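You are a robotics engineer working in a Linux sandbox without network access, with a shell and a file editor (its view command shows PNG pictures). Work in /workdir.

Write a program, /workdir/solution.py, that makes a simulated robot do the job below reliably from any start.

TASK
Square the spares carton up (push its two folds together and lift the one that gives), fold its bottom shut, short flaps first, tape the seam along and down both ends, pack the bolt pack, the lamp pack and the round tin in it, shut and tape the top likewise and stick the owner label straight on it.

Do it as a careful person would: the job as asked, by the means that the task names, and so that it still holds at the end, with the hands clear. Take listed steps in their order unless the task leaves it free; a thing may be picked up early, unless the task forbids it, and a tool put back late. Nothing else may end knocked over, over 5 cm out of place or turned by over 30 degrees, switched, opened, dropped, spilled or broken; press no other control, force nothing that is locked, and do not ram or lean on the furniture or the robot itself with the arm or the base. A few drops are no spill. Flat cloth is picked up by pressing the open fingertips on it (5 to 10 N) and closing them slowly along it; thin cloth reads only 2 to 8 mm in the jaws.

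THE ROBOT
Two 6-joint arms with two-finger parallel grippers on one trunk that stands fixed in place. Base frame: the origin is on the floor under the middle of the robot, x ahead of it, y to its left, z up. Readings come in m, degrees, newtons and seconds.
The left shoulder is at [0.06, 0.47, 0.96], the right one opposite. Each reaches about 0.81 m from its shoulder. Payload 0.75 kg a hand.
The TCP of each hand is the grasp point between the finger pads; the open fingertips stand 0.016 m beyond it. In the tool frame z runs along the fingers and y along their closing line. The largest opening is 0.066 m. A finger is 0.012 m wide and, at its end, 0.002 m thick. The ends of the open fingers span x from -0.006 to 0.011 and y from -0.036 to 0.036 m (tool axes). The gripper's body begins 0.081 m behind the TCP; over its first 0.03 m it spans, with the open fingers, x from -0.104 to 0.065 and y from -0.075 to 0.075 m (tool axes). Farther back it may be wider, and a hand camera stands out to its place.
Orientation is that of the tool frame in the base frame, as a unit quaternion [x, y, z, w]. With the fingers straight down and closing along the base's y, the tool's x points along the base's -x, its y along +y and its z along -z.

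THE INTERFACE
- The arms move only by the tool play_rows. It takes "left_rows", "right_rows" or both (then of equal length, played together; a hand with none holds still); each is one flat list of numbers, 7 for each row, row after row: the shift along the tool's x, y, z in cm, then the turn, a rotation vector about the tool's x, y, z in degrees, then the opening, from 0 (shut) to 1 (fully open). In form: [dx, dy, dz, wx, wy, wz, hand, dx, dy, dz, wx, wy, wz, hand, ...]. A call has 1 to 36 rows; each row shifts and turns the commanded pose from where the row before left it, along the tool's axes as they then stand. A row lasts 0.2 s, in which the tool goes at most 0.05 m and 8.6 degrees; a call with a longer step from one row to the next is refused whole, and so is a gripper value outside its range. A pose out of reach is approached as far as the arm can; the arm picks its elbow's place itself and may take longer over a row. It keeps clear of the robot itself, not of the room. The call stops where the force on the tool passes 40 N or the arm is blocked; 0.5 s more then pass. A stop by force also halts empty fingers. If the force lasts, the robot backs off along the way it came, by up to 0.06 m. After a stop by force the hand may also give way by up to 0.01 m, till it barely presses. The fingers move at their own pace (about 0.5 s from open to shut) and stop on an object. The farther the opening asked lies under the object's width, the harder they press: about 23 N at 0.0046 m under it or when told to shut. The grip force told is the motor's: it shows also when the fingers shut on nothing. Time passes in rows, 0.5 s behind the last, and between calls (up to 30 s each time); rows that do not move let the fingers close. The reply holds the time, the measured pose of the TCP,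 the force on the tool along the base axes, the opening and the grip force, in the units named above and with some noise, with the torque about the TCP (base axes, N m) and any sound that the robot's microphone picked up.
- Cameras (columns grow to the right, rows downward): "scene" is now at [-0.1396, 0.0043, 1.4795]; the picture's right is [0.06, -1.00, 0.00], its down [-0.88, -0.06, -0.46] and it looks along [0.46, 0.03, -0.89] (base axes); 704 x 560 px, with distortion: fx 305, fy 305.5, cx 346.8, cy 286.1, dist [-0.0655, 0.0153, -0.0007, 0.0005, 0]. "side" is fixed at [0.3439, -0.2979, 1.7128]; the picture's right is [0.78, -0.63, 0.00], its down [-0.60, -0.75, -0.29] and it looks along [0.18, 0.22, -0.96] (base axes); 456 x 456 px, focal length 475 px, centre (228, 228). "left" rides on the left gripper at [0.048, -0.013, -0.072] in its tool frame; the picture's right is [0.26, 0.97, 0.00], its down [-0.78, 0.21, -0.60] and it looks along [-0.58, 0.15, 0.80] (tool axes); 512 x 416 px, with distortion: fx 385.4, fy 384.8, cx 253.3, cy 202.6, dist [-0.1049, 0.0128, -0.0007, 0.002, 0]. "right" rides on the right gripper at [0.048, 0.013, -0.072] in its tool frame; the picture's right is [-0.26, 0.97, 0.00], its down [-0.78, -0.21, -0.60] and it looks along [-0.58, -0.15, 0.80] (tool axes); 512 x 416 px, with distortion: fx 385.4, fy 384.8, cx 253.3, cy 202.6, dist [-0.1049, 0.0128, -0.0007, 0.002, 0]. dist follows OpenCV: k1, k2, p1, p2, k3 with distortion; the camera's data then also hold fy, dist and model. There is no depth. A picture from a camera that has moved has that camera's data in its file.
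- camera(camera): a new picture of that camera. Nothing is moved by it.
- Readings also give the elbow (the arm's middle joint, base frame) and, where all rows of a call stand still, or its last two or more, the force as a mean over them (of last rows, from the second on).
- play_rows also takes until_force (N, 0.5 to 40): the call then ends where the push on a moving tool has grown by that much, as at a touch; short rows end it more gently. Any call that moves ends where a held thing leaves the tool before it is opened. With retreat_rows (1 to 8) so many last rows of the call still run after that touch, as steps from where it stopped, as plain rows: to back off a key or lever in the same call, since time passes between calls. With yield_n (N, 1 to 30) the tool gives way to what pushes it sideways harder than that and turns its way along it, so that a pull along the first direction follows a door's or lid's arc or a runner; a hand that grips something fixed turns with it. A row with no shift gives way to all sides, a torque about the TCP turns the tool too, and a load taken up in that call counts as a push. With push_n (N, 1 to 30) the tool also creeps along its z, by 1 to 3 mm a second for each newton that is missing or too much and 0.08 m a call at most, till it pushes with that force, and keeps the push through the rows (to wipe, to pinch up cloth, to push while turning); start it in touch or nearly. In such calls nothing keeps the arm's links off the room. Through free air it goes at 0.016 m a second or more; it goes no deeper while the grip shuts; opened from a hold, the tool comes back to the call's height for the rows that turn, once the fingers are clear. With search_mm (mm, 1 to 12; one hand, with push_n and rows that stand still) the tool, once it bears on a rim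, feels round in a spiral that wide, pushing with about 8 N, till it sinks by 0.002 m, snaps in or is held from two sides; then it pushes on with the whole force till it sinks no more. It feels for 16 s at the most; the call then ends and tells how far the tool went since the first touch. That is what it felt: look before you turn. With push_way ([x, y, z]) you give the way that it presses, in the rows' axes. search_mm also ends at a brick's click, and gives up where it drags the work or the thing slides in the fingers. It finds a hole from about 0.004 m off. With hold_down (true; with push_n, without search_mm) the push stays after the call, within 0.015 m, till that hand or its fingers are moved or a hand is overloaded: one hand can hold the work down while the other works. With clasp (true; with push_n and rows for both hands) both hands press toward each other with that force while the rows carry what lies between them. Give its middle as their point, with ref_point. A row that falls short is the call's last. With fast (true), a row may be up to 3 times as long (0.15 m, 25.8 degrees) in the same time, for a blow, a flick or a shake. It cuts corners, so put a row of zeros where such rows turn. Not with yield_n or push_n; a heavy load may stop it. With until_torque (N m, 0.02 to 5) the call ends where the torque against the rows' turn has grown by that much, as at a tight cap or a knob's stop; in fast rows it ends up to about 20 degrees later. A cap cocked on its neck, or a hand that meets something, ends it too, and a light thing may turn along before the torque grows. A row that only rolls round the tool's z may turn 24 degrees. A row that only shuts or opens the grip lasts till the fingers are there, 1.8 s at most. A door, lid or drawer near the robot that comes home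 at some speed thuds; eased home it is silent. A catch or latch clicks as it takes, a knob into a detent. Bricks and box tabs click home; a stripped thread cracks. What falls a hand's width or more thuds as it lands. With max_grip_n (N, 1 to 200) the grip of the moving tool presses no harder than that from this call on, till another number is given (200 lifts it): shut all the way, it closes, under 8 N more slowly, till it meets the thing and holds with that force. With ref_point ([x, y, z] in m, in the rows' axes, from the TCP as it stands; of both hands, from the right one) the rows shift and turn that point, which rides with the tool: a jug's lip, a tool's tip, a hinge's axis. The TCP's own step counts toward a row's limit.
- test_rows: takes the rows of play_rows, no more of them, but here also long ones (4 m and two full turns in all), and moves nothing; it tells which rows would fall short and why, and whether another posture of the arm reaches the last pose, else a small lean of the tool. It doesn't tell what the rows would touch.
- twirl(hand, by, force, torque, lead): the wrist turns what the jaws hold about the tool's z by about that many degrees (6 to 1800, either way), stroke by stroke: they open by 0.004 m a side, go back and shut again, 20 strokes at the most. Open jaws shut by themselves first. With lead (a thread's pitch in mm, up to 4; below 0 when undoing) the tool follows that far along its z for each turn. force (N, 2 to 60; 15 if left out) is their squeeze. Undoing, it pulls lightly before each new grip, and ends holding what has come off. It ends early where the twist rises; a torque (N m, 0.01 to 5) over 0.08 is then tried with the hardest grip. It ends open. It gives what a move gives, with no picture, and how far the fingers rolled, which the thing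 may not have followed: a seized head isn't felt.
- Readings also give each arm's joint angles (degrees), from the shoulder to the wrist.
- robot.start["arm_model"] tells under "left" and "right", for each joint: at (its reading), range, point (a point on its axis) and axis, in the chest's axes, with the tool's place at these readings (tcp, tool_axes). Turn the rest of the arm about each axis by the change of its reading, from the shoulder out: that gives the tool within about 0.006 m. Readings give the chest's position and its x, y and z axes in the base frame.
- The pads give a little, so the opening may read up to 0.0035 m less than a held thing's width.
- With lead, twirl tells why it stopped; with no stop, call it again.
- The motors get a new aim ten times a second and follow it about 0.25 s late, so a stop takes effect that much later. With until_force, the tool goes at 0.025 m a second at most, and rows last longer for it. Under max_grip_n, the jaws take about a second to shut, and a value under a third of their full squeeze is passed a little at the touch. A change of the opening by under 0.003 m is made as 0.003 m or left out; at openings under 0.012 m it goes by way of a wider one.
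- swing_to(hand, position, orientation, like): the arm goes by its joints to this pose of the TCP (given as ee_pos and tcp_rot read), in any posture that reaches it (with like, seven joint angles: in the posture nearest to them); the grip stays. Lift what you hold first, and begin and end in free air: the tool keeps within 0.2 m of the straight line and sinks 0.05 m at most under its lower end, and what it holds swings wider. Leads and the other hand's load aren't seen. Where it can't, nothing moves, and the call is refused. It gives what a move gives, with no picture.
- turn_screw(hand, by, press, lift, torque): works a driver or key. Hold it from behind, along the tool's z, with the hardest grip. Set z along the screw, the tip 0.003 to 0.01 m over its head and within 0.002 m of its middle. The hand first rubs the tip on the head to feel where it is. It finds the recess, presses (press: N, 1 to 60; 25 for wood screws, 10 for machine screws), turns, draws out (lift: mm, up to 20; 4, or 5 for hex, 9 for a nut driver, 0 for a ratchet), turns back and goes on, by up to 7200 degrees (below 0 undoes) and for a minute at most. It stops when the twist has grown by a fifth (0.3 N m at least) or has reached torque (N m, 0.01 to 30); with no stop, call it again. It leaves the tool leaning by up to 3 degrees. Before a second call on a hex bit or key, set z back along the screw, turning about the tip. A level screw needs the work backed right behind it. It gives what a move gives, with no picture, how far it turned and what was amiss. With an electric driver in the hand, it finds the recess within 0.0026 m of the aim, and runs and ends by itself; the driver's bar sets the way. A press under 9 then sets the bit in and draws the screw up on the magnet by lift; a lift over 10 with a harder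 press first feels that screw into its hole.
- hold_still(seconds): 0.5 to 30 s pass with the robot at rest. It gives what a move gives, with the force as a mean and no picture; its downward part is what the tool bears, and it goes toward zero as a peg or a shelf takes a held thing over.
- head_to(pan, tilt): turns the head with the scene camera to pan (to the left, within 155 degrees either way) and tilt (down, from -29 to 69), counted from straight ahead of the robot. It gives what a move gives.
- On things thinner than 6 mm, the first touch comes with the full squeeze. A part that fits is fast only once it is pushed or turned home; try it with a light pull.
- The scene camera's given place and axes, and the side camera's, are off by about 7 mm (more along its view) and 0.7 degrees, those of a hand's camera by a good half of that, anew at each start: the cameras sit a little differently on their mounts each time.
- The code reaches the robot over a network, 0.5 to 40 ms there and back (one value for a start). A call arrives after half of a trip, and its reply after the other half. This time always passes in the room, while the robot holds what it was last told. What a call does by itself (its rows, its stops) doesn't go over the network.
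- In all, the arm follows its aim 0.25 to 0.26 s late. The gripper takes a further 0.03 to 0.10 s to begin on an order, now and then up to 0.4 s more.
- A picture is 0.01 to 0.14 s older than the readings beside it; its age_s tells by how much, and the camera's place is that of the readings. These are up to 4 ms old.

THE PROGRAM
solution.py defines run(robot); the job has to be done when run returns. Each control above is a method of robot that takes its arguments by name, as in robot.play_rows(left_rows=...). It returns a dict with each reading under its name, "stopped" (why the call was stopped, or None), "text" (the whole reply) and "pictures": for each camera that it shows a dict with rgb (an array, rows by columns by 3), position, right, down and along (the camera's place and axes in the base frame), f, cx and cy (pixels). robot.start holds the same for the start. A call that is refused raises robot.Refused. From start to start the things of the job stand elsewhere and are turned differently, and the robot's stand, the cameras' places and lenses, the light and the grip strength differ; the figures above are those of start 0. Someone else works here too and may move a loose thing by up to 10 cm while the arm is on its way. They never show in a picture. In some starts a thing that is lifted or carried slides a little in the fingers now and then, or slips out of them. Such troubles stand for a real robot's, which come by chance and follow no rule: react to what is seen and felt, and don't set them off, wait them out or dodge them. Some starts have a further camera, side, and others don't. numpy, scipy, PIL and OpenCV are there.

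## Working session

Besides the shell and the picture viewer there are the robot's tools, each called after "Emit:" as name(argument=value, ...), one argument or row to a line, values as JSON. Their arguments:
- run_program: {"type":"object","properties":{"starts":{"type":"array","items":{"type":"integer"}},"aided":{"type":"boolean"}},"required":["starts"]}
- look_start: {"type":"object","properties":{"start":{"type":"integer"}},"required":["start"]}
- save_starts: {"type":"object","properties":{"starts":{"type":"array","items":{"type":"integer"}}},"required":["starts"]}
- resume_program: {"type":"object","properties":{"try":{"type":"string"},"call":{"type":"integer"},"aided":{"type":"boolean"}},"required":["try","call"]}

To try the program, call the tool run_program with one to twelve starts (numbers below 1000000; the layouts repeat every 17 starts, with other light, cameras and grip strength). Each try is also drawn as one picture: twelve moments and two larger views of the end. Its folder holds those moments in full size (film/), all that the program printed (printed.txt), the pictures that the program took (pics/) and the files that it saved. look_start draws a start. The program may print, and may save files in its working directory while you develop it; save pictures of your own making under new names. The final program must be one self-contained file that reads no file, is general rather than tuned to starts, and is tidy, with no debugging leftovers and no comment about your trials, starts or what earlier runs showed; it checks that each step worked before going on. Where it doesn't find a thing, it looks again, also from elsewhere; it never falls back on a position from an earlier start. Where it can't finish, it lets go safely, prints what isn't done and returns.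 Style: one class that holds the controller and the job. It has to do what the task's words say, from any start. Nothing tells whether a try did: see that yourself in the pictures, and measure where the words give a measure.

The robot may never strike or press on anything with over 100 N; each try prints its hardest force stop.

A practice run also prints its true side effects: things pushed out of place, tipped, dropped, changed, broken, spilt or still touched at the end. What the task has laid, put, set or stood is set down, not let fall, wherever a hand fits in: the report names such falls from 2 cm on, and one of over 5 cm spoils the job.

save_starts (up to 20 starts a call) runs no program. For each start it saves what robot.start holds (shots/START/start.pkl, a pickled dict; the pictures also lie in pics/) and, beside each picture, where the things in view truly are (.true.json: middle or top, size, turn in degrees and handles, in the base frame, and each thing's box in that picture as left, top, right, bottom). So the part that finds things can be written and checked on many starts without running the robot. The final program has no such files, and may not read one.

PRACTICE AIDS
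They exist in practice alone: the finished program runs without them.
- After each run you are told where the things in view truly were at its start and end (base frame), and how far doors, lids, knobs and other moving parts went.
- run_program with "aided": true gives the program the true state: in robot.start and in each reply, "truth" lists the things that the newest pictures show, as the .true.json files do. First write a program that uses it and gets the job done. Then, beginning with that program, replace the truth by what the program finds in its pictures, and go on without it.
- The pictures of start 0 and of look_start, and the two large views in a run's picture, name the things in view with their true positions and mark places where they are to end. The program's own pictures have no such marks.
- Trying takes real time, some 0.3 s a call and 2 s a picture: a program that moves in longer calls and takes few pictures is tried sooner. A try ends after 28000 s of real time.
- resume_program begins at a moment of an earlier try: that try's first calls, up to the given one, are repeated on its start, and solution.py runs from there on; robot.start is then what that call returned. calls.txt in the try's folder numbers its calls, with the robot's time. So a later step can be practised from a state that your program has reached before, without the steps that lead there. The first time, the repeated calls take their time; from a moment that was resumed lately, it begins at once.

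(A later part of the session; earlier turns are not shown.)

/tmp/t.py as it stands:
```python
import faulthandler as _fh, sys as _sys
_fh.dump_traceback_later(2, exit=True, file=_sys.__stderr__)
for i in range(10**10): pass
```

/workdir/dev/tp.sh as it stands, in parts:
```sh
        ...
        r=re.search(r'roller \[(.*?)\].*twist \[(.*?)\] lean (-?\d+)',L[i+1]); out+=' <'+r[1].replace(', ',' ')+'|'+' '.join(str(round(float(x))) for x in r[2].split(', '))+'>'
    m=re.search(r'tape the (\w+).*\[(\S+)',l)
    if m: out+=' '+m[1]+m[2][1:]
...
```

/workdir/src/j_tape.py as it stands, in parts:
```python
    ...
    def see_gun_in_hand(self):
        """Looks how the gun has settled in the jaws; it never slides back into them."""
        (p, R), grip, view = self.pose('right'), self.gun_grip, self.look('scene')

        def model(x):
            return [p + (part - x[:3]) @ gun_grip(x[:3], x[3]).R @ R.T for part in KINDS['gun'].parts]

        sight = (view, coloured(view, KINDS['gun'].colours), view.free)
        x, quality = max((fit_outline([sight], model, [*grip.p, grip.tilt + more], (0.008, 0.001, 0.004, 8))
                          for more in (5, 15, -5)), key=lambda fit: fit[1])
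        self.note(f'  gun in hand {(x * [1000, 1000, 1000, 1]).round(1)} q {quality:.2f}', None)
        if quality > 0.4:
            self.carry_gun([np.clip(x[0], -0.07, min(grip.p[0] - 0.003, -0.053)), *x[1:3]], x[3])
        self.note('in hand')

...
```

Emit:
run_program(
  starts=[214,230,231,232,233,234,235,236,237,238],
  aided=true,
)

```text
start 214: the program ran to its end; ended at 766 s after 434 calls; force stops 0; side effects: none; picture: runs/095_start214/film.png
truly, at the start (base frame, m): spares carton middle [0.411, 0.059, 0.722], turned -83.0 degrees; bolt pack middle [0.495, 0.247, 0.737], turned 156.0 degrees; spares carton inside top [0.367, 0.053, 0.808], turned -83.0 degrees; lamp pack middle [0.368, -0.339, 0.74], turned -84.0 degrees; round tin middle [0.356, 0.331, 0.735], turned 24.0 degrees; owner label middle [0.609, 0.27, 0.795], turned -101.0 degrees; spares carton back bottom flap middle [0.339, -0.121, 0.732], turned to 0.0 degrees (shut 90.0, open 0.0); spares carton front bottom flap middle [0.318, 0.047, 0.722], turned to 0.0 degrees (shut 90.0, open 0.0); spares carton left bottom flap middle [0.317, 0.082, 0.729], turned to 0.0 degrees (shut 90.0, open 0.0); spares carton back wall middle [0.432, -0.11, 0.732], turned to 178.0 degrees (shut 90.0, open 0.0); spares carton left wall middle [0.406, 0.094, 0.729], turned to 2.0 degrees (shut 90.0, open 0.0); spares carton back top flap middle [0.525, -0.098, 0.732], turned to 0.0 degrees (shut 90.0, open 0.0); label feeder middle [0.635, 0.265, 0.757], turned -101.0 degrees; spares carton left top flap middle [0.496, 0.105, 0.729], turned to 0.0 degrees (shut 90.0, open 0.0); spares carton front top flap middle [0.504, 0.071, 0.722], turned to 0.0 degrees (shut 90.0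, open 0.0)
truly, at the end (base frame, m): spares carton middle [0.383, -0.135, 0.772], turned 154.0 degrees; bolt pack middle [0.419, -0.014, 0.743], turned -120.0 degrees; spares carton inside top [0.422, -0.057, 0.728], turned 154.0 degrees; lamp pack middle [0.469, -0.048, 0.747], turned 65.0 degrees; round tin middle [0.503, -0.093, 0.743], turned -9.0 degrees; owner label middle [0.402, -0.092, 0.825], turned -116.0 degrees; red tape gun middle [0.573, -0.445, 0.749], turned -12.0 degrees
truly, parts that move: spares carton back bottom flap turns from 90 (shut) to 0 (open) degrees: 0 at the start, -18.2 to 90.3 on the way, 90 at the end; spares carton front bottom flap turns from 90 (shut) to 0 (open) degrees: 0 at the start, -1.5 to 90.4 on the way, 90 at the end; spares carton left bottom flap turns from 90 (shut) to 0 (open) degrees: 0 at the start, -1.1 to 170.5 on the way, 89.7 at the end; spares carton back wall turns from 90 (shut) to 0 (open) degrees: 178 at the start, 83.9 to 178 on the way, 92.2 at the end; spares carton left wall turns from 90 (shut) to 0 (open) degrees: 2 at the start, 2 to 96.1 on the way, 87.8 at the end; spares carton back top flap turns from 90 (shut) to 0 (open) degrees: 0 at the start, -1.7 to 90.4 on the way, 90.2 at the end; spares carton left top flap turns from 90 (shut) to 0 (open) degrees: 0 at the start, -2.1 to 126 on the way, 90 at the end; spares carton front top flap turns from 90 (shut) to 0 (open) degrees: 0 at the start, -2 to 90.3 on the way, 90.3 at the end

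start 230: the program ran to its end; ended at 802 s after 426 calls; force stops 0; side effects: none; picture: runs/095_start230/film.png
truly, at the start (base frame, m): spares carton middle [0.495, 0.05, 0.722], turned -90.0 degrees; bolt pack middle [0.362, 0.458, 0.737], turned 179.0 degrees; spares carton inside top [0.45, 0.05, 0.808], turned -90.0 degrees; lamp pack middle [0.383, -0.32, 0.74], turned -93.0 degrees; round tin middle [0.424, 0.28, 0.735], turned -153.0 degrees; owner label middle [0.535, 0.265, 0.795], turned -90.0 degrees; spares carton back bottom flap middle [0.401, -0.12, 0.732], turned to 0.0 degrees (shut 90.0, open 0.0); spares carton front bottom flap middle [0.401, 0.05, 0.722], turned to 0.0 degrees (shut 90.0, open 0.0); spares carton left bottom flap middle [0.405, 0.085, 0.729], turned to 0.0 degrees (shut 90.0, open 0.0); spares carton back wall middle [0.495, -0.12, 0.732], turned to 178.0 degrees (shut 90.0, open 0.0); spares carton left wall middle [0.495, 0.085, 0.729], turned to 2.0 degrees (shut 90.0, open 0.0); label feeder middle [0.561, 0.265, 0.757], turned -90.0 degrees; spares carton back top flap middle [0.589, -0.12, 0.732], turned to 0.0 degrees (shut 90.0, open 0.0); spares carton front top flap middle [0.589, 0.05, 0.722], turned to 0.0 degrees (shut 90.0, open 0.0); spares carton left top flap middle [0.585, 0.085, 0.729], turned to 0.0 degrees (shut 90.0, open 0.0)
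truly, at the end (base frame, m): spares carton middle [0.386, -0.132, 0.772], turned 154.0 degrees; bolt pack middle [0.421, -0.01, 0.743], turned -117.0 degrees; spares carton inside top [0.424, -0.054, 0.728], turned 154.0 degrees; lamp pack middle [0.47, -0.047, 0.747], turned -118.0 degrees; round tin middle [0.505, -0.089, 0.743], turned -174.0 degrees; owner label middle [0.402, -0.086, 0.825], turned -115.0 degrees; red tape gun middle [0.556, -0.388, 0.749], turned -5.0 degrees; label feeder middle [0.561, 0.265, 0.757], turned -90.0 degrees
truly, parts that move: spares carton back bottom flap turns from 90 (shut) to 0 (open) degrees: 0 at the start, -17.7 to 90.3 on the way, 90 at the end; spares carton front bottom flap turns from 90 (shut) to 0 (open) degrees: 0 at the start, -1.2 to 90.4 on the way, 90 at the end; spares carton left bottom flap turns from 90 (shut) to 0 (open) degrees: 0 at the start, -0.7 to 171.7 on the way, 89.7 at the end; spares carton back wall turns from 90 (shut) to 0 (open) degrees: 178 at the start, 82.2 to 178 on the way, 92.2 at the end; spares carton left wall turns from 90 (shut) to 0 (open) degrees: 2 at the start, 2 to 97.8 on the way, 87.8 at the end; spares carton back top flap turns from 90 (shut) to 0 (open) degrees: 0 at the start, -1.7 to 90.4 on the way, 90.2 at the end; spares carton front top flap turns from 90 (shut) to 0 (open) degrees: 0 at the start, -1.6 to 90.3 on the way, 90.3 at the end; spares carton left top flap turns from 90 (shut) to 0 (open) degrees: 0 at the start, -2 to 126 on the way, 90 at the end

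start 231: the program ran to its end; ended at 751 s after 429 calls; force stops 0; side effects: none; picture: runs/095_start231/film.png
truly, at the start (base frame, m): bolt pack middle [0.495, 0.247, 0.737], turned 156.0 degrees; spares carton inside top [0.367, 0.053, 0.808], turned -83.0 degrees; lamp pack middle [0.368, -0.339, 0.74], turned -84.0 degrees; round tin middle [0.356, 0.331, 0.735], turned 24.0 degrees; owner label middle [0.609, 0.27, 0.795], turned -101.0 degrees; spares carton back bottom flap middle [0.339, -0.121, 0.732], turned to 0.0 degrees (shut 90.0, open 0.0); label feeder middle [0.635, 0.265, 0.757], turned -101.0 degrees; spares carton back wall middle [0.432, -0.11, 0.732], turned to 178.0 degrees (shut 90.0, open 0.0); spares carton left top flap middle [0.496, 0.105, 0.729], turned to 0.0 degrees (shut 90.0, open 0.0); spares carton left wall middle [0.406, 0.094, 0.729], turned to 2.0 degrees (shut 90.0, open 0.0); spares carton front bottom flap middle [0.318, 0.047, 0.722], turned to 0.0 degrees (shut 90.0, open 0.0); spares carton left bottom flap middle [0.317, 0.082, 0.729], turned to 0.0 degrees (shut 90.0, open 0.0); spares carton back top flap middle [0.525, -0.098, 0.732], turned to 0.0 degrees (shut 90.0, open 0.0); spares carton front top flap middle [0.504, 0.071, 0.722], turned to 0.0 degrees (shut 90.0, open 0.0)
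truly, at the end (base frame, m): spares carton middle [0.384, -0.135, 0.772], turned 155.0 degrees; bolt pack middle [0.419, -0.01, 0.743], turned -115.0 degrees; spares carton inside top [0.421, -0.057, 0.728], turned 155.0 degrees; lamp pack middle [0.47, -0.045, 0.747], turned 65.0 degrees; round tin middle [0.504, -0.092, 0.743], turned -60.0 degrees; owner label middle [0.406, -0.092, 0.825], turned -115.0 degrees; red tape gun middle [0.574, -0.446, 0.749], turned -12.0 degrees
truly, parts that move: spares carton back bottom flap turns from 90 (shut) to 0 (open) degrees: 0 at the start, -15.5 to 90.3 on the way, 90 at the end; spares carton back wall turns from 90 (shut) to 0 (open) degrees: 178 at the start, 84.8 to 178 on the way, 92.2 at the end; spares carton left top flap turns from 90 (shut) to 0 (open) degrees: 0 at the start, -2 to 126 on the way, 90 at the end; spares carton left wall turns from 90 (shut) to 0 (open) degrees: 2 at the start, 2 to 95.2 on the way, 87.8 at the end; spares carton front bottom flap turns from 90 (shut) to 0 (open) degrees: 0 at the start, -0.3 to 90.4 on the way, 90 at the end; spares carton left bottom flap turns from 90 (shut) to 0 (open) degrees: 0 at the start, -0.1 to 172 on the way, 89.7 at the end; spares carton back top flap turns from 90 (shut) to 0 (open) degrees: 0 at the start, -1.8 to 90.4 on the way, 90.2 at the end; spares carton front top flap turns from 90 (shut) to 0 (open) degrees: 0 at the start, -0.9 to 90.3 on the way, 90.3 at the end

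start 232: the program ran to its end; ended at 771 s after 430 calls; force stops 0; side effects: none; picture: runs/095_start232/film.png
truly, at the start (base frame, m): spares carton middle [0.462, -0.009, 0.722], turned -79.0 degrees; bolt pack middle [0.342, 0.284, 0.737], turned 158.0 degrees; spares carton inside top [0.418, -0.017, 0.808], turned -79.0 degrees; lamp pack middle [0.304, -0.367, 0.74], turned -83.0 degrees; round tin middle [0.38, 0.422, 0.735], turned -130.0 degrees; owner label middle [0.508, 0.265, 0.795], turned -58.0 degrees; label feeder middle [0.53, 0.279, 0.757], turned -58.0 degrees; spares carton front bottom flap middle [0.37, -0.026, 0.722], turned to 0.0 degrees (shut 90.0, open 0.0); spares carton left bottom flap middle [0.367, 0.009, 0.729], turned to 0.0 degrees (shut 90.0, open 0.0); spares carton back bottom flap middle [0.401, -0.193, 0.732], turned to 0.0 degrees (shut 90.0, open 0.0); spares carton left wall middle [0.456, 0.025, 0.729], turned to 2.0 degrees (shut 90.0, open 0.0); spares carton back wall middle [0.494, -0.176, 0.732], turned to 178.0 degrees (shut 90.0, open 0.0); spares carton left top flap middle [0.544, 0.042, 0.729], turned to 0.0 degrees (shut 90.0, open 0.0); spares carton front top flap middle [0.554, 0.008, 0.722], turned to 0.0 degrees (shut 90.0, open 0.0); spares carton back top flap middle [0.586, -0.159, 0.732], turned to 0.0 degrees (shut 90.0, open 0.0)
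truly, at the end (base frame, m): spares carton middle [0.389, -0.127, 0.772], turned 156.0 degrees; bolt pack middle [0.416, 0.001, 0.744], turned -113.0 degrees; spares carton inside top [0.424, -0.048, 0.728], turned 156.0 degrees; lamp pack middle [0.463, -0.035, 0.747], turned 67.0 degrees; round tin middle [0.507, -0.078, 0.743], turned 150.0 degrees; owner label middle [0.408, -0.087, 0.825], turned -114.0 degrees; red tape gun middle [0.495, -0.411, 0.749], turned -8.0 degrees; label feeder middle [0.53, 0.279, 0.757], turned -58.0 degrees
truly, parts that move: spares carton front bottom flap turns from 90 (shut) to 0 (open) degrees: 0 at the start, -1.5 to 90.5 on the way, 90 at the end; spares carton left bottom flap turns from 90 (shut) to 0 (open) degrees: 0 at the start, -0.9 to 172 on the way, 89.7 at the end; spares carton back bottom flap turns from 90 (shut) to 0 (open) degrees: 0 at the start, -14.2 to 90.4 on the way, 90 at the end; spares carton left wall turns from 90 (shut) to 0 (open) degrees: 2 at the start, 2 to 100 on the way, 89.1 at the end; spares carton back wall turns from 90 (shut) to 0 (open) degrees: 178 at the start, 80 to 178 on the way, 90.9 at the end; spares carton left top flap turns from 90 (shut) to 0 (open) degrees: 0 at the start, -1.9 to 125 on the way, 90 at the end; spares carton front top flap turns from 90 (shut) to 0 (open) degrees: 0 at the start, -2 to 90.3 on the way, 90.3 at the end; spares carton back top flap turns from 90 (shut) to 0 (open) degrees: 0 at the start, -2.3 to 90.4 on the way, 90.2 at the end

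start 233: the program ran to its end; ended at 809 s after 438 calls; force stops 0; side effects: none; picture: runs/095_start233/film.png
truly, at the start (base frame, m): spares carton middle [0.46, 0.045, 0.722], turned -93.0 degrees; bolt pack middle [0.575, 0.396, 0.737], turned 21.0 degrees; spares carton inside top [0.415, 0.048, 0.808], turned -93.0 degrees; lamp pack middle [0.393, -0.315, 0.74], turned -121.0 degrees; round tin middle [0.452, 0.327, 0.735], turned 133.0 degrees; owner label middle [0.544, 0.26, 0.795], turned -90.0 degrees; label feeder middle [0.57, 0.26, 0.757], turned -90.0 degrees; spares carton left bottom flap middle [0.372, 0.086, 0.729], turned to 0.0 degrees (shut 90.0, open 0.0); spares carton back bottom flap middle [0.356, -0.119, 0.732], turned to 0.0 degrees (shut 90.0, open 0.0); spares carton left wall middle [0.462, 0.08, 0.729], turned to 2.0 degrees (shut 90.0, open 0.0); spares carton front bottom flap middle [0.366, 0.051, 0.722], turned to 0.0 degrees (shut 90.0, open 0.0); spares carton right bottom flap middle [0.358, -0.154, 0.725], turned to -0.0 degrees (shut 90.0, open 0.0); spares carton back wall middle [0.45, -0.124, 0.732], turned to 178.0 degrees (shut 90.0, open 0.0); spares carton left top flap middle [0.552, 0.075, 0.729], turned to 0.0 degrees (shut 90.0, open 0.0); spares carton front top flap middle [0.553, 0.04, 0.722], turned to 0.0 degrees (shut 90.0, open 0.0); spares carton back top flap middle [0.543, -0.13, 0.732], turned to 0.0 degrees (shut 90.0, open 0.0)
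truly, at the end (base frame, m): spares carton middle [0.381, -0.129, 0.772], turned 155.0 degrees; bolt pack middle [0.416, -0.005, 0.743], turned 67.0 degrees; spares carton inside top [0.418, -0.051, 0.728], turned 155.0 degrees; lamp pack middle [0.465, -0.041, 0.747], turned -114.0 degrees; round tin middle [0.5, -0.086, 0.743], turned 112.0 degrees; owner label middle [0.398, -0.087, 0.825], turned -115.0 degrees
truly, parts that move: spares carton left bottom flap turns from 90 (shut) to 0 (open) degrees: 0 at the start, -0.5 to 170.8 on the way, 89.7 at the end; spares carton back bottom flap turns from 90 (shut) to 0 (open) degrees: 0 at the start, -15.4 to 90.3 on the way, 90 at the end; spares carton left wall turns from 90 (shut) to 0 (open) degrees: 2 at the start, 2 to 96.6 on the way, 87.7 at the end; spares carton front bottom flap turns from 90 (shut) to 0 (open) degrees: 0 at the start, -0.5 to 90.4 on the way, 90 at the end; spares carton right bottom flap turns from 90 (shut) to 0 (open) degrees: -0 at the start, -0.8 to 127.2 on the way, 89.7 at the end; spares carton back wall turns from 90 (shut) to 0 (open) degrees: 178 at the start, 83.4 to 178 on the way, 92.3 at the end; spares carton left top flap turns from 90 (shut) to 0 (open) degrees: 0 at the start, -2 to 126.1 on the way, 90 at the end; spares carton front top flap turns from 90 (shut) to 0 (open) degrees: 0 at the start, -0.7 to 90.3 on the way, 90.3 at the end

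start 234: the program ran to its end; ended at 753 s after 418 calls; force stops 0; side effects: none; picture: runs/095_start234/film.png
truly, at the start (base frame, m): bolt pack middle [0.299, 0.267, 0.737], turned 42.0 degrees; spares carton inside top [0.346, 0.08, 0.808], turned -91.0 degrees; lamp pack middle [0.274, -0.324, 0.74], turned -77.0 degrees; round tin middle [0.387, 0.463, 0.735], turned 119.0 degrees; owner label middle [0.508, 0.264, 0.795], turned -86.0 degrees; spares carton back bottom flap middle [0.293, -0.088, 0.732], turned to 0.0 degrees (shut 90.0, open 0.0); label feeder middle [0.534, 0.266, 0.757], turned -86.0 degrees; spares carton back wall middle [0.387, -0.091, 0.732], turned to 178.0 degrees (shut 90.0, open 0.0); spares carton front bottom flap middle [0.297, 0.081, 0.722], turned to 0.0 degrees (shut 90.0, open 0.0); spares carton left bottom flap middle [0.302, 0.116, 0.729], turned to 0.0 degrees (shut 90.0, open 0.0); spares carton back top flap middle [0.481, -0.093, 0.732], turned to 0.0 degrees (shut 90.0, open 0.0); spares carton left wall middle [0.392, 0.114, 0.729], turned to 2.0 degrees (shut 90.0, open 0.0); spares carton front top flap middle [0.485, 0.077, 0.722], turned to 0.0 degrees (shut 90.0, open 0.0); spares carton left top flap middle [0.482, 0.112, 0.729], turned to 0.0 degrees (shut 90.0, open 0.0); red tape gun middle [0.471, -0.353, 0.749], turned -7.0 degrees
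truly, at the end (base frame, m): spares carton middle [0.382, -0.122, 0.772], turned 157.0 degrees; bolt pack middle [0.413, 0.002, 0.743], turned 67.0 degrees; spares carton inside top [0.417, -0.043, 0.728], turned 157.0 degrees; lamp pack middle [0.464, -0.031, 0.747], turned 73.0 degrees; round tin middle [0.503, -0.075, 0.743], turned 119.0 degrees; owner label middle [0.402, -0.078, 0.825], turned -113.0 degrees; red tape gun middle [0.456, -0.353, 0.749], turned -7.0 degrees; label feeder middle [0.534, 0.266, 0.757], turned -86.0 degrees
truly, parts that move: spares carton back bottom flap turns from 90 (shut) to 0 (open) degrees: 0 at the start, -14 to 90.4 on the way, 90 at the end; spares carton back wall turns from 90 (shut) to 0 (open) degrees: 178 at the start, 81.2 to 178 on the way, 90.6 at the end; spares carton front bottom flap turns from 90 (shut) to 0 (open) degrees: 0 at the start, -1.5 to 90.4 on the way, 90 at the end; spares carton left bottom flap turns from 90 (shut) to 0 (open) degrees: 0 at the start, -0.5 to 167 on the way, 89.7 at the end; spares carton back top flap turns from 90 (shut) to 0 (open) degrees: 0 at the start, -1.5 to 90.4 on the way, 90.2 at the end; spares carton left wall turns from 90 (shut) to 0 (open) degrees: 2 at the start, 2 to 98.8 on the way, 89.4 at the end; spares carton front top flap turns from 90 (shut) to 0 (open) degrees: 0 at the start, -1.1 to 90.4 on the way, 90.3 at the end; spares carton left top flap turns from 90 (shut) to 0 (open) degrees: 0 at the start, -2.1 to 126.1 on the way, 90 at the end

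start 235: the program ran to its end; ended at 823 s after 432 calls; force stops 0; side effects: none; picture: runs/095_start235/film.png
truly, at the start (base frame, m): spares carton middle [0.495, 0.05, 0.722], turned -90.0 degrees; bolt pack middle [0.395, 0.26, 0.737], turned -86.0 degrees; spares carton inside top [0.45, 0.05, 0.808], turned -90.0 degrees; lamp pack middle [0.383, -0.32, 0.74], turned -93.0 degrees; round tin middle [0.476, 0.429, 0.735], turned -39.0 degrees; owner label middle [0.535, 0.265, 0.795], turned -90.0 degrees; spares carton back bottom flap middle [0.401, -0.12, 0.732], turned to 0.0 degrees (shut 90.0, open 0.0); spares carton right bottom flap middle [0.405, -0.155, 0.725], turned to -0.0 degrees (shut 90.0, open 0.0); label feeder middle [0.561, 0.265, 0.757], turned -90.0 degrees; spares carton front bottom flap middle [0.401, 0.05, 0.722], turned to 0.0 degrees (shut 90.0, open 0.0); spares carton back wall middle [0.495, -0.12, 0.732], turned to 178.0 degrees (shut 90.0, open 0.0); spares carton left bottom flap middle [0.405, 0.085, 0.729], turned to 0.0 degrees (shut 90.0, open 0.0); spares carton left wall middle [0.495, 0.085, 0.729], turned to 2.0 degrees (shut 90.0, open 0.0); spares carton back top flap middle [0.589, -0.12, 0.732], turned to 0.0 degrees (shut 90.0, open 0.0); spares carton front top flap middle [0.589, 0.05, 0.722], turned to 0.0 degrees (shut 90.0, open 0.0); spares carton left top flap middle [0.585, 0.085, 0.729], turned to 0.0 degrees (shut 90.0, open 0.0)
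truly, at the end (base frame, m): spares carton middle [0.385, -0.129, 0.772], turned 155.0 degrees; bolt pack middle [0.424, -0.007, 0.743], turned 66.0 degrees; spares carton inside top [0.422, -0.051, 0.728], turned 155.0 degrees; lamp pack middle [0.47, -0.043, 0.747], turned -117.0 degrees; round tin middle [0.505, -0.085, 0.743], turned -35.0 degrees; owner label middle [0.404, -0.08, 0.825], turned -114.0 degrees; red tape gun middle [0.556, -0.393, 0.749], turned -5.0 degrees
truly, parts that move: spares carton back bottom flap turns from 90 (shut) to 0 (open) degrees: 0 at the start, -18 to 90.3 on the way, 90 at the end; spares carton right bottom flap turns from 90 (shut) to 0 (open) degrees: -0 at the start, -0.5 to 127.6 on the way, 89.7 at the end; spares carton front bottom flap turns from 90 (shut) to 0 (open) degrees: 0 at the start, -1.5 to 90.4 on the way, 90 at the end; spares carton back wall turns from 90 (shut) to 0 (open) degrees: 178 at the start, 83.5 to 178 on the way, 92 at the end; spares carton left bottom flap turns from 90 (shut) to 0 (open) degrees: 0 at the start, -0.4 to 170.6 on the way, 89.7 at the end; spares carton left wall turns from 90 (shut) to 0 (open) degrees: 2 at the start, 2 to 96.5 on the way, 88 at the end; spares carton back top flap turns from 90 (shut) to 0 (open) degrees: 0 at the start, -1 to 90.4 on the way, 90.2 at the end; spares carton front top flap turns from 90 (shut) to 0 (open) degrees: 0 at the start, -1.6 to 90.3 on the way, 90.3 at the end

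start 236: the program ran to its end; ended at 812 s after 420 calls; force stops 0; side effects: none; picture: runs/095_start236/film.png
truly, at the start (base frame, m): spares carton middle [0.495, 0.05, 0.722], turned -90.0 degrees; bolt pack middle [0.391, 0.249, 0.737], turned 104.0 degrees; spares carton inside top [0.45, 0.05, 0.808], turned -90.0 degrees; lamp pack middle [0.383, -0.32, 0.74], turned -93.0 degrees; round tin middle [0.432, 0.443, 0.735], turned -144.0 degrees; owner label middle [0.535, 0.265, 0.795], turned -90.0 degrees; spares carton back bottom flap middle [0.401, -0.12, 0.732], turned to 0.0 degrees (shut 90.0, open 0.0); spares carton back wall middle [0.495, -0.12, 0.732], turned to 178.0 degrees (shut 90.0, open 0.0); spares carton front bottom flap middle [0.401, 0.05, 0.722], turned to 0.0 degrees (shut 90.0, open 0.0); spares carton left bottom flap middle [0.405, 0.085, 0.729], turned to 0.0 degrees (shut 90.0, open 0.0); label feeder middle [0.561, 0.265, 0.757], turned -90.0 degrees; spares carton left wall middle [0.495, 0.085, 0.729], turned to 2.0 degrees (shut 90.0, open 0.0); spares carton back top flap middle [0.589, -0.12, 0.732], turned to 0.0 degrees (shut 90.0, open 0.0); spares carton front top flap middle [0.589, 0.05, 0.722], turned to 0.0 degrees (shut 90.0, open 0.0); spares carton left top flap middle [0.585, 0.085, 0.729], turned to 0.0 degrees (shut 90.0, open 0.0); red tape gun middle [0.569, -0.371, 0.749], turned 10.0 degrees
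truly, at the end (base frame, m): spares carton middle [0.397, -0.126, 0.772], turned 155.0 degrees; bolt pack middle [0.432, -0.004, 0.743], turned -114.0 degrees; lamp pack middle [0.483, -0.035, 0.747], turned -118.0 degrees; round tin middle [0.517, -0.078, 0.743], turned -138.0 degrees; owner label middle [0.414, -0.078, 0.825], turned -114.0 degrees; red tape gun middle [0.557, -0.381, 0.749], turned -3.0 degrees
truly, parts that move: spares carton back bottom flap turns from 90 (shut) to 0 (open) degrees: 0 at the start, -13.7 to 90.3 on the way, 90 at the end; spares carton back wall turns from 90 (shut) to 0 (open) degrees: 178 at the start, 82.5 to 178 on the way, 92.2 at the end; spares carton front bottom flap turns from 90 (shut) to 0 (open) degrees: 0 at the start, -0.5 to 90.4 on the way, 90 at the end; spares carton left bottom flap turns from 90 (shut) to 0 (open) degrees: 0 at the start, -0.1 to 169.8 on the way, 89.7 at the end; spares carton left wall turns from 90 (shut) to 0 (open) degrees: 2 at the start, 2 to 97.5 on the way, 87.8 at the end; spares carton back top flap turns from 90 (shut) to 0 (open) degrees: 0 at the start, -1.2 to 90.4 on the way, 90.2 at the end; spares carton front top flap turns from 90 (shut) to 0 (open) degrees: 0 at the start, -0.8 to 90.3 on the way, 90.3 at the end; spares carton left top flap turns from 90 (shut) to 0 (open) degrees: 0 at the start, -2 to 126 on the way, 90 at the end

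start 237: the program ran to its end; ended at 758 s after 404 calls; force stops 0; side effects: none; picture: runs/095_start237/film.png
truly, at the start (base frame, m): spares carton middle [0.495, 0.05, 0.722], turned -90.0 degrees; bolt pack middle [0.401, 0.305, 0.737], turned -141.0 degrees; spares carton inside top [0.45, 0.05, 0.808], turned -90.0 degrees; lamp pack middle [0.383, -0.32, 0.74], turned -93.0 degrees; round tin middle [0.461, 0.409, 0.735], turned -146.0 degrees; owner label middle [0.535, 0.265, 0.795], turned -90.0 degrees; spares carton back bottom flap middle [0.401, -0.12, 0.732], turned to 0.0 degrees (shut 90.0, open 0.0); label feeder middle [0.561, 0.265, 0.757], turned -90.0 degrees; spares carton right bottom flap middle [0.405, -0.155, 0.725], turned to -0.0 degrees (shut 90.0, open 0.0); spares carton back wall middle [0.495, -0.12, 0.732], turned to 178.0 degrees (shut 90.0, open 0.0); spares carton front bottom flap middle [0.401, 0.05, 0.722], turned to 0.0 degrees (shut 90.0, open 0.0); spares carton right wall middle [0.495, -0.155, 0.725], turned to 2.0 degrees (shut 90.0, open 0.0); spares carton left bottom flap middle [0.405, 0.085, 0.729], turned to 0.0 degrees (shut 90.0, open 0.0); spares carton left wall middle [0.495, 0.085, 0.729], turned to 2.0 degrees (shut 90.0, open 0.0); spares carton back top flap middle [0.589, -0.12, 0.732], turned to 0.0 degrees (shut 90.0, open 0.0); spares carton right top flap middle [0.585, -0.155, 0.725], turned to -0.0 degrees (shut 90.0, open 0.0)
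truly, at the end (base frame, m): spares carton middle [0.384, -0.129, 0.772], turned 155.0 degrees; bolt pack middle [0.414, -0.008, 0.743], turned -114.0 degrees; spares carton inside top [0.421, -0.05, 0.728], turned 155.0 degrees; lamp pack middle [0.467, -0.041, 0.747], turned -112.0 degrees; round tin middle [0.504, -0.085, 0.743], turned -140.0 degrees; owner label middle [0.401, -0.084, 0.825], turned -115.0 degrees; red tape gun middle [0.557, -0.386, 0.749], turned -4.0 degrees
truly, parts that move: spares carton back bottom flap turns from 90 (shut) to 0 (open) degrees: 0 at the start, -18.4 to 90.3 on the way, 90 at the end; spares carton right bottom flap turns from 90 (shut) to 0 (open) degrees: -0 at the start, -0 to 126.4 on the way, 89.7 at the end; spares carton back wall turns from 90 (shut) to 0 (open) degrees: 178 at the start, 82.8 to 178 on the way, 92.2 at the end; spares carton front bottom flap turns from 90 (shut) to 0 (open) degrees: 0 at the start, 0 to 90.4 on the way, 90 at the end; spares carton right wall turns from 90 (shut) to 0 (open) degrees: 2 at the start, 2 to 97.2 on the way, 87.8 at the end; spares carton left bottom flap turns from 90 (shut) to 0 (open) degrees: 0 at the start, -0.8 to 171.5 on the way, 89.7 at the end; spares carton left wall turns from 90 (shut) to 0 (open) degrees: 2 at the start, 2 to 97.2 on the way, 87.8 at the end; spares carton back top flap turns from 90 (shut) to 0 (open) degrees: 0 at the start, -1.4 to 90.4 on the way, 90.2 at the end

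start 238: the program ran to its end; ended at 841 s after 434 calls; force stops 0; side effects: none; picture: runs/095_start238/film.png
truly, at the start (base frame, m): spares carton middle [0.477, 0.029, 0.722], turned -89.0 degrees; bolt pack middle [0.457, 0.393, 0.737], turned 155.0 degrees; spares carton inside top [0.432, 0.028, 0.808], turned -89.0 degrees; lamp pack middle [0.377, -0.319, 0.74], turned -97.0 degrees; round tin middle [0.397, 0.298, 0.735], turned -112.0 degrees; owner label middle [0.508, 0.259, 0.795], turned -90.0 degrees; spares carton back bottom flap middle [0.386, -0.143, 0.732], turned to 0.0 degrees (shut 90.0, open 0.0); spares carton front bottom flap middle [0.383, 0.027, 0.722], turned to 0.0 degrees (shut 90.0, open 0.0); spares carton back wall middle [0.48, -0.141, 0.732], turned to 178.0 degrees (shut 90.0, open 0.0); spares carton left bottom flap middle [0.386, 0.063, 0.729], turned to 0.0 degrees (shut 90.0, open 0.0); spares carton left wall middle [0.476, 0.064, 0.729], turned to 2.0 degrees (shut 90.0, open 0.0); label feeder middle [0.534, 0.259, 0.757], turned -90.0 degrees; spares carton back top flap middle [0.573, -0.14, 0.732], turned to 0.0 degrees (shut 90.0, open 0.0); spares carton front top flap middle [0.571, 0.03, 0.722], turned to 0.0 degrees (shut 90.0, open 0.0); spares carton left top flap middle [0.566, 0.065, 0.729], turned to 0.0 degrees (shut 90.0, open 0.0)
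truly, at the end (base frame, m): spares carton middle [0.381, -0.122, 0.772], turned 155.0 degrees; bolt pack middle [0.41, 0.002, 0.744], turned -112.0 degrees; spares carton inside top [0.417, -0.044, 0.728], turned 155.0 degrees; lamp pack middle [0.466, -0.037, 0.747], turned -117.0 degrees; round tin middle [0.502, -0.08, 0.743], turned -160.0 degrees; owner label middle [0.403, -0.079, 0.825], turned -114.0 degrees; label feeder middle [0.534, 0.259, 0.757], turned -90.0 degrees
truly, parts that move: spares carton back bottom flap turns from 90 (shut) to 0 (open) degrees: 0 at the start, -18.5 to 90.4 on the way, 90 at the end; spares carton front bottom flap turns from 90 (shut) to 0 (open) degrees: 0 at the start, -1.5 to 90.3 on the way, 90 at the end; spares carton back wall turns from 90 (shut) to 0 (open) degrees: 178 at the start, 83.5 to 178 on the way, 89.6 at the end; spares carton left bottom flap turns from 90 (shut) to 0 (open) degrees: 0 at the start, -0.4 to 169.2 on the way, 89.7 at the end; spares carton left wall turns from 90 (shut) to 0 (open) degrees: 2 at the start, 2 to 96.5 on the way, 90.4 at the end; spares carton back top flap turns from 90 (shut) to 0 (open) degrees: 0 at the start, -1 to 90.4 on the way, 90.2 at the end; spares carton front top flap turns from 90 (shut) to 0 (open) degrees: 0 at the start, -1.2 to 90.5 on the way, 90.3 at the end; spares carton left top flap turns from 90 (shut) to 0 (open) degrees: 0 at the start, -2 to 126 on the way, 90.1 at the end
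```

```bash
cd /workdir; for r in runs/095_start*; do n=$(basename $r); echo "$n: $(grep -c 'gripped' $r/printed.txt) grips; $(grep -E 'stopped in row|Stopped|Traceback|out of reach' $r/printed.txt | cut -c1-90 | tr -s ' ' | tr '\n' ';' | cut -c1-330)"; grep -E "^ *(tape|label [^b])" $r/printed.txt | sed -E 's/tape the //; s/ +/ /g' | awk '{printf "%s |", $0}' | cut -c1-300; echo; done
```

```text
095_start214: 9 grips; 
 seam [0.56 0.57 0.57 0.61] | near end [0.61 0.61 0.63 0.7 ] | far end [0.4 0.4 0.41 0.49] | seam [0.56 0.57 0.57 0.6 ] | near end [0.57 0.59 0.59 0.68] | far end [0.48 0.51 0.51 0.54] | label [-1.5 -2.4] turn -0.2 q 1.00 |

095_start230: 7 grips; 
 seam [0.58 0.58 0.58 0.63] | near end [0.62 0.63 0.64 0.69] | far end [0.3 0.32 0.33 0.42] | seam [0.57 0.58 0.58 0.62] | near end [0.51 0.59 0.62 0.67] | far end [0.49 0.49 0.5 0.54] | label [ 2.8 -3.2] turn 0.4 q 1.00 |

095_start231: 8 grips; 
 seam [0.57 0.57 0.58 0.61] | near end [0.59 0.62 0.62 0.67] | far end [0.33 0.35 0.37 0.43] | seam [0.57 0.57 0.57 0.61] | near end [0.48 0.55 0.6 0.65] | far end [0.49 0.51 0.51 0.54] | label [-4.5 -3.2] turn 0.0 q 1.00 |

095_start232: 7 grips; 
 seam [0.56 0.56 0.56 0.59] | near end [0.64 0.65 0.66 0.67] | far end [0.18 0.21 0.24 0.33] | seam [0.55 0.55 0.55 0.58] | near end [0.63 0.64 0.65 0.68] | far end [0.52 0.56 0.56 0.61] | label [-2.4 0.5] turn -0.2 q 1.00 |

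095_start233: 8 grips; 
 seam [0.55 0.57 0.57 0.62] | near end [0.56 0.63 0.66 0.69] | far end [0.11 0.11 0.11 0.15] | seam [0.55 0.56 0.56 0.6 ] | near end [0.47 0.53 0.59 0.66] | far end [0.44 0.46 0.49 0.54] | label [-0.5 -0.5] turn 0.1 q 1.00 |

095_start234: 7 grips; 
 seam [0.55 0.55 0.55 0.58] | near end [0.61 0.61 0.63 0.66] | far end [0.09 0.09 0.1 0.11] | seam [0.55 0.55 0.55 0.59] | near end [0.62 0.63 0.63 0.67] | far end [0.19 0.24 0.3 0.45] | label [-0.9 -3. ] turn 0.5 q 1.00 |

095_start235: 8 grips;  #347 stopped in row 7 (right hand): the held thing left the tool; the commanded pose is;
 seam [0.57 0.57 0.57 0.62] | near end [0.62 0.63 0.64 0.65] | far end [0.27 0.3 0.33 0.42] | seam [0.56 0.56 0.56 0.6 ] | near end [0.58 0.59 0.59 0.64] | far end [0.47 0.49 0.5 0.53] | label [ 0.9 -7.5] turn 1.2 q 1.00 |

095_start236: 7 grips; 
 seam [0.56 0.56 0.56 0.61] | near end [0.64 0.64 0.65 0.66] | far end [0.2 0.21 0.24 0.34] | seam [0.55 0.55 0.56 0.59] | near end [0.59 0.6 0.61 0.64] | far end [0.51 0.51 0.53 0.56] | label [ 0. -5.7] turn 1.1 q 1.00 |

095_start237: 7 grips; 
 seam [0.57 0.57 0.57 0.61] | near end [0.62 0.62 0.63 0.67] | far end [0.25 0.25 0.29 0.38] | seam [0.57 0.58 0.58 0.62] | near end [0.51 0.56 0.6 0.63] | far end [0.47 0.49 0.51 0.56] | label [ 0.9 -2.5] turn 0.0 q 1.00 |

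095_start238: 7 grips; 
 seam [0.56 0.56 0.57 0.6 ] | near end [0.63 0.63 0.64 0.66] | far end [0.22 0.23 0.27 0.38] | seam [0.55 0.55 0.56 0.59] | near end [0.59 0.6 0.61 0.64] | far end [0.53 0.54 0.54 0.56] | label [-0.5 -3.7] turn 0.5 q 1.00 |
```

```bash
cd /workdir && python3 dev/t.py 095_start235 | grep -v "^chose" | sed -n '/^#34[0-9]/,/^#36[0-9]/p' | cut -c1-170 | head -22; echo; for n in 214 231 233; do python3 dev/t.py 095_start$n | grep "gripped\|raised" | cut -c1-75 | grep " R\[" | tr '\n' ';'; echo; done
```

```text
#345 gripped R[515 -404 748]e[-1 -1 -2]F[-3 -1 3]w22
carton C[420 -52 772] h155 r0 t0 s90 q 0.90
#347 stopped in row 7 (right hand): the held thing left the tool; the commanded pose is now the measured one
#349 raised R[487 -400 883]e[5 -1 11]F[9 0 -2]w0 lamp[470 -43 747]y-117
gun [ 562.9 -394.5 -6.3] q 0.93 c 0.88
gun by right: [ 560.1 -393.7 -5.6] q 0.94 c 0.75
gun by right: [ 564.3 -394.5 -5.8] q 0.94 c 0.80
#362 gripped R[510 -405 748]e[-2 1 -2]F[-4 -1 1]w22 | C[420 -50 772] h155 r-0 t0 s88

#135 gripped L[386 -38 927]e[0 -2 0]F[-2 1 27]w55 R[522 -449 748]e[-2 2 -2];#145 gripped R[535 -450 748]e[-2 1 -2]F[-2 0 4]w22;#147 raised R[499 -444 856]e[0 -1 -1]F[10 0 -6]w22;#263 gripped R[371 -337 762]e[1 0 2]F[-4 -1 2]w45;#363 gripped R[528 -446 748]e[-1 1 -2]F[-2 -1 3]w22;#365 raised R[488 -438 871]e[0 1 -1]F[8 -1 -5]w22;
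#138 gripped L[387 -37 927]e[0 0 0]F[-2 6 29]w54 R[525 -447 750]e[-1 3 0]F[;#149 gripped R[540 -450 749]e[0 0 -1]F[1 0 3]w22;#151 raised R[501 -445 856]e[0 -3 -1]F[10 0 -5]w23;#260 gripped R[372 -337 759]e[2 1 -1]F[-4 -1 3]w45 lamp[370 -339 740]y-85;#362 gripped R[532 -449 748]e[-1 0 -2]F[-2 1 4]w22;#364 raised R[491 -441 870]e[1 -1 -2]F[10 0 -5]w22;
#147 gripped L[387 -38 927]e[0 -1 1]F[-1 2 28]w55 R[562 -404 750]e[-2 6 0]F;#159 gripped R[577 -404 748]e[-2 2 -2]F[-3 0 2]w22;#161 raised R[518 -397 858]e[0 1 0]F[10 1 -5]w22;#271 gripped R[401 -314 761]e[3 0 1]F[1 1 2]w45 lamp[396 -315 741]y-121;#370 gripped R[568 -405 749]e[-2 0 -1]F[-2 0 3]w22;#372 raised R[501 -398 873]e[1 -1 1]F[10 1 -5]w22;
```

```bash
cd /workdir && sed -n '120,150p' dev/dev.py; for r in runs/095_start* runs/088_start*; do echo -n "$(basename $r): "; grep -A1 "raised" $r/printed.txt | grep -o "grip \[.*" | tr -s ' ' | tr '\n' ';' ; grep "gun in hand" $r/printed.txt | sed -n '1p;3p' | tr -s ' ' | tr '\n' ';' | sed 's/gun in hand//g'; echo; done
```

```text
    b.see(tag, cams)
    t = b.T().get('red tape gun')
    if not t: return
    p, R = b.pose('right'); G = R @ b.gun_grip.R.T
    c, h = np.array(t['centre']), np.array(t['handles'][0])
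    u, v = G @ unit([0.0943, 0.017, 0]), unit(c - h)
    from scipy.optimize import least_squares
    ab = least_squares(lambda a: turned(a[0] * R[:, 2]) @ turned(a[1] * R[:, 1]) @ u - v, [0, 0]).x
    G2 = turned(ab[0] * R[:, 2]) @ turned(ab[1] * R[:, 1]) @ G
    box = true_box(b.T()) or b.box
    r = (c + G2 @ ROLLER - box.p) @ box.R - (HIGH / 2 + BOARD / 2) * Z
    print('    roller', (r * 1000).round().astype(int).tolist(), 'grip', ((p - c) @ G2 * 1000).round().astype(int).tolist(), 'pitch,twist', [round(-float(ab[1]), 1), round(-float(ab[0]), 1), round(np.degrees(np.arcsin(G2[:, 2] @ b.box.R[:, 0])))],
          'lean', round(np.degrees(np.arctan2(-G2[:, 0] @ b.box.R[:, 0], -G2[2, 0]))), 'M', (np.array(b.reply['right_moment']) @ G).round(2).tolist(), 'w', b.width('right'), b.reply.get('right_grasp_force'))
def _note(self, tag, cams=()):
    if cams is None: print(tag)
    elif self.arm['right'].load[0] > .1 and self.gun_grip or tag == 'laid': gun(self, tag, cams)
    else: self.see(tag, cams)
Dev.note = _note
def _gih(self):
    gun(self, 'in hand', ['right']); self.carry_gun(true_grip(self))
if not hasattr(Packer, 'see_gun_in_hand'): Dev.see_gun_in_hand = _gih
095_start214: grip [-59, -12, -1] pitch,twist [3.9, -0.7, -38] lean 50 M [-0.13, -0.07, 0.05] w 0.0221 9.7;  [-61.1 -16.7 -2. 33.3] q 0.85;  [-55.9 -16.9 -4.6 38. ] q 0.87;
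095_start230: grip [-51, -16, 0] pitch,twist [10.7, 0.3, -37] lean 49 M [-0.09, 0.0, -0.01] w 0.0219 10.0;  [-63.1 -16.4 7.3 28.4] q 0.78;  [-57.9 -16.8 -6. 46.8] q 0.69;
095_start231: grip [-59, -13, 0] pitch,twist [4.5, -1.4, -39] lean 50 M [-0.11, 0.01, -0.03] w 0.0223 9.6;  [-58. -16.9 0.8 33.2] q 0.86;  [-51.8 -17. -2.9 37.9] q 0.81;
095_start232: grip [-64, -21, -4] pitch,twist [3.8, -0.7, -37] lean 51 M [-0.12, -0.01, -0.02] w 0.0221 9.8;  [-51.8 -16.8 9.1 33.1] q 0.66;  [-56.7 -16.7 1.6 38.4] q 0.90;
095_start233: grip [-54, -19, 4] pitch,twist [4.3, -0.8, -38] lean 49 M [-0.09, 0.02, 0.02] w 0.0222 10.3;  [-58.6 -16.8 1.1 33.9] q 0.79;  [-51.5 -16.8 4.5 42.7] q 0.68;
095_start234: grip [-61, -23, -6] pitch,twist [3.8, 1.4, -37] lean 49 M [-0.1, -0.01, -0.1] w 0.022 10.6;  [-52. -17. -1.7 33.9] q 0.71;  [-50.3 -16.9 1.3 42.4] q 0.68;
095_start235: grip [-58, -19, 0] pitch,twist [3.1, -0.4, -36] lean 50 M [-0.07, 0.02, 0.06] w 0.0221 9.4;  [-55.4 -16.9 -0.7 34.3] q 0.76;  [-56.9 -16.8 -2. 38.3] q 0.79;
095_start236: grip [-72, -23, -8] pitch,twist [5.6, -0.4, -36] lean 50 M [-0.1, -0.03, 0.03] w 0.0224 8.7;  [-58.4 -16.7 5.6 31.1] q 0.78;  [-55.8 -16.7 3.3 38.1] q 0.82;
095_start237: grip [-59, -21, -1] pitch,twist [6.4, -0.4, -37] lean 49 M [-0.14, -0.02, 0.03] w 0.0222 9.2;  [-55.5 -16.9 0.1 32.3] q 0.72;  [-54.9 -16.9 -3.1 38.4] q 0.79;
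095_start238: grip [-60, -20, 0] pitch,twist [3.3, -1.1, -37] lean 50 M [-0.11, 0.01, 0.02] w 0.022 10.9;  [-57.1 -16.7 2.2 33.9] q 0.89;  [-57.4 -16.7 0.1 37.6] q 0.80;
088_start210: grip [-61, -18, -3] pitch,twist [3.0, -0.0, -37] lean 50 M [-0.08, -0.03, 0.0] w 0.022 9.4;  [-52.6 -16.9 0.1 34.4] q 0.77;  [-54.5 -16.9 -2. 39.2] q 0.81;
088_start211: grip [-55, -17, 1] pitch,twist [4.3, -0.0, -36] lean 48 M [-0.08, 0.04, 0.0] w 0.022 10.5;  [-55.8 -16.8 -0.2 33.9] q 0.68;  [-59.6 -16.7 -4.1 39.3] q 0.80;
088_start212: grip [-58, -22, 2] pitch,twist [2.2, -0.7, -39] lean 49 M [-0.15, -0.07, -0.02] w 0.0224 9.6;  [-53.8 -16.9 0.2 34.2] q 0.70;  [-57.6 -16.6 3.7 39.8] q 0.85;
088_start213: grip [-52, -15, 5] pitch,twist [-1.5, -0.9, -32] lean 56 M [-0.14, -0.03, 0.02] w 0.0223 8.9;grip [-52, -15, 3] pitch,twist [4.0, -1.0, -37] lean 50 M [-0.11, -0.02, -0.02] w 0.0221 10.2;  [-47. -17. 1. 40.] q 0.00;  [-61.1 -16.8 -3.7 33.4] q 0.80;
088_start214:   [-58.8 -16.8 -1.9 33.6] q 0.82;  [-47. -17. 1. 46.] q 0.00;
088_start215: grip [-62, -21, -5] pitch,twist [4.9, 0.2, -39] lean 50 M [-0.13, 0.03, -0.0] w 0.0218 9.3;  [-51.8 -16.8 6.4 34.8] q 0.67;  [-54.1 -16.8 0.5 39.4] q 0.82;
088_start216: grip [-55, -18, 3] pitch,twist [4.0, -0.5, -37] lean 50 M [-0.09, -0.02, 0.01] w 0.0221 10.5;  [-59.9 -16.8 1.1 34.5] q 0.89;  [-53.1 -16.8 1.5 41.8] q 0.81;
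088_start219: 
088_start221: grip [-59, -19, -2] pitch,twist [4.5, 0.4, -37] lean 49 M [-0.11, -0.05, 0.01] w 0.022 9.2;  [-58.4 -16.8 -0.1 33.7] q 0.84;  [-57. -16.9 -4.3 39.1] q 0.79;
088_start223: grip [-55, -12, 3] pitch,twist [5.6, -0.5, -37] lean 49 M [-0.13, -0.04, 0.01] w 0.0222 9.1;  [-60.7 -16.8 1.4 32.6] q 0.86;  [-51.4 -16.9 -1.1 46.5] q 0.64;
```

```bash
cd /workdir && for r in runs/0[6-9]*_start*; do grep -A2 "left the tool" $r/printed.txt | grep -v "^--" | sed -E 's/: the held thing left the tool.*//; s/stopped in//' | grep "^ *#" | awk -v r=$(basename $r) '{printf "%s ", substr($0,1,44)} END {if (NR) print "<< " r}'; done | tr -s ' ' | cut -c1-260 | tail -40
```

```text
 #339 row 4 (left hand) << 078_start43
 #248 row 4 (left hand) << 080_start43
 #258 row 5 (left hand) << 081_start56
 #259 row 4 (left hand) << 084_start28
 #149 row 8 (right hand) #151 raised L[388 -37 926]e[1 -1 -1]F[2 -2 2 #152 regripped L[388 -37 926]e[1 -1 -1]F[1 - << 088_start213
 #349 row 6 (right hand) #351 raised L[389 -36 843]e[2 0 0]F[-3 6 20] #352 regripped L[389 -36 843]e[2 0 0]F[-3 5 << 088_start214
 #236 row 5 (left hand) << 088_start216
 #347 row 7 (right hand) #349 raised L[388 -35 842]e[1 1 -1]F[-8 13 2 << 095_start235
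```

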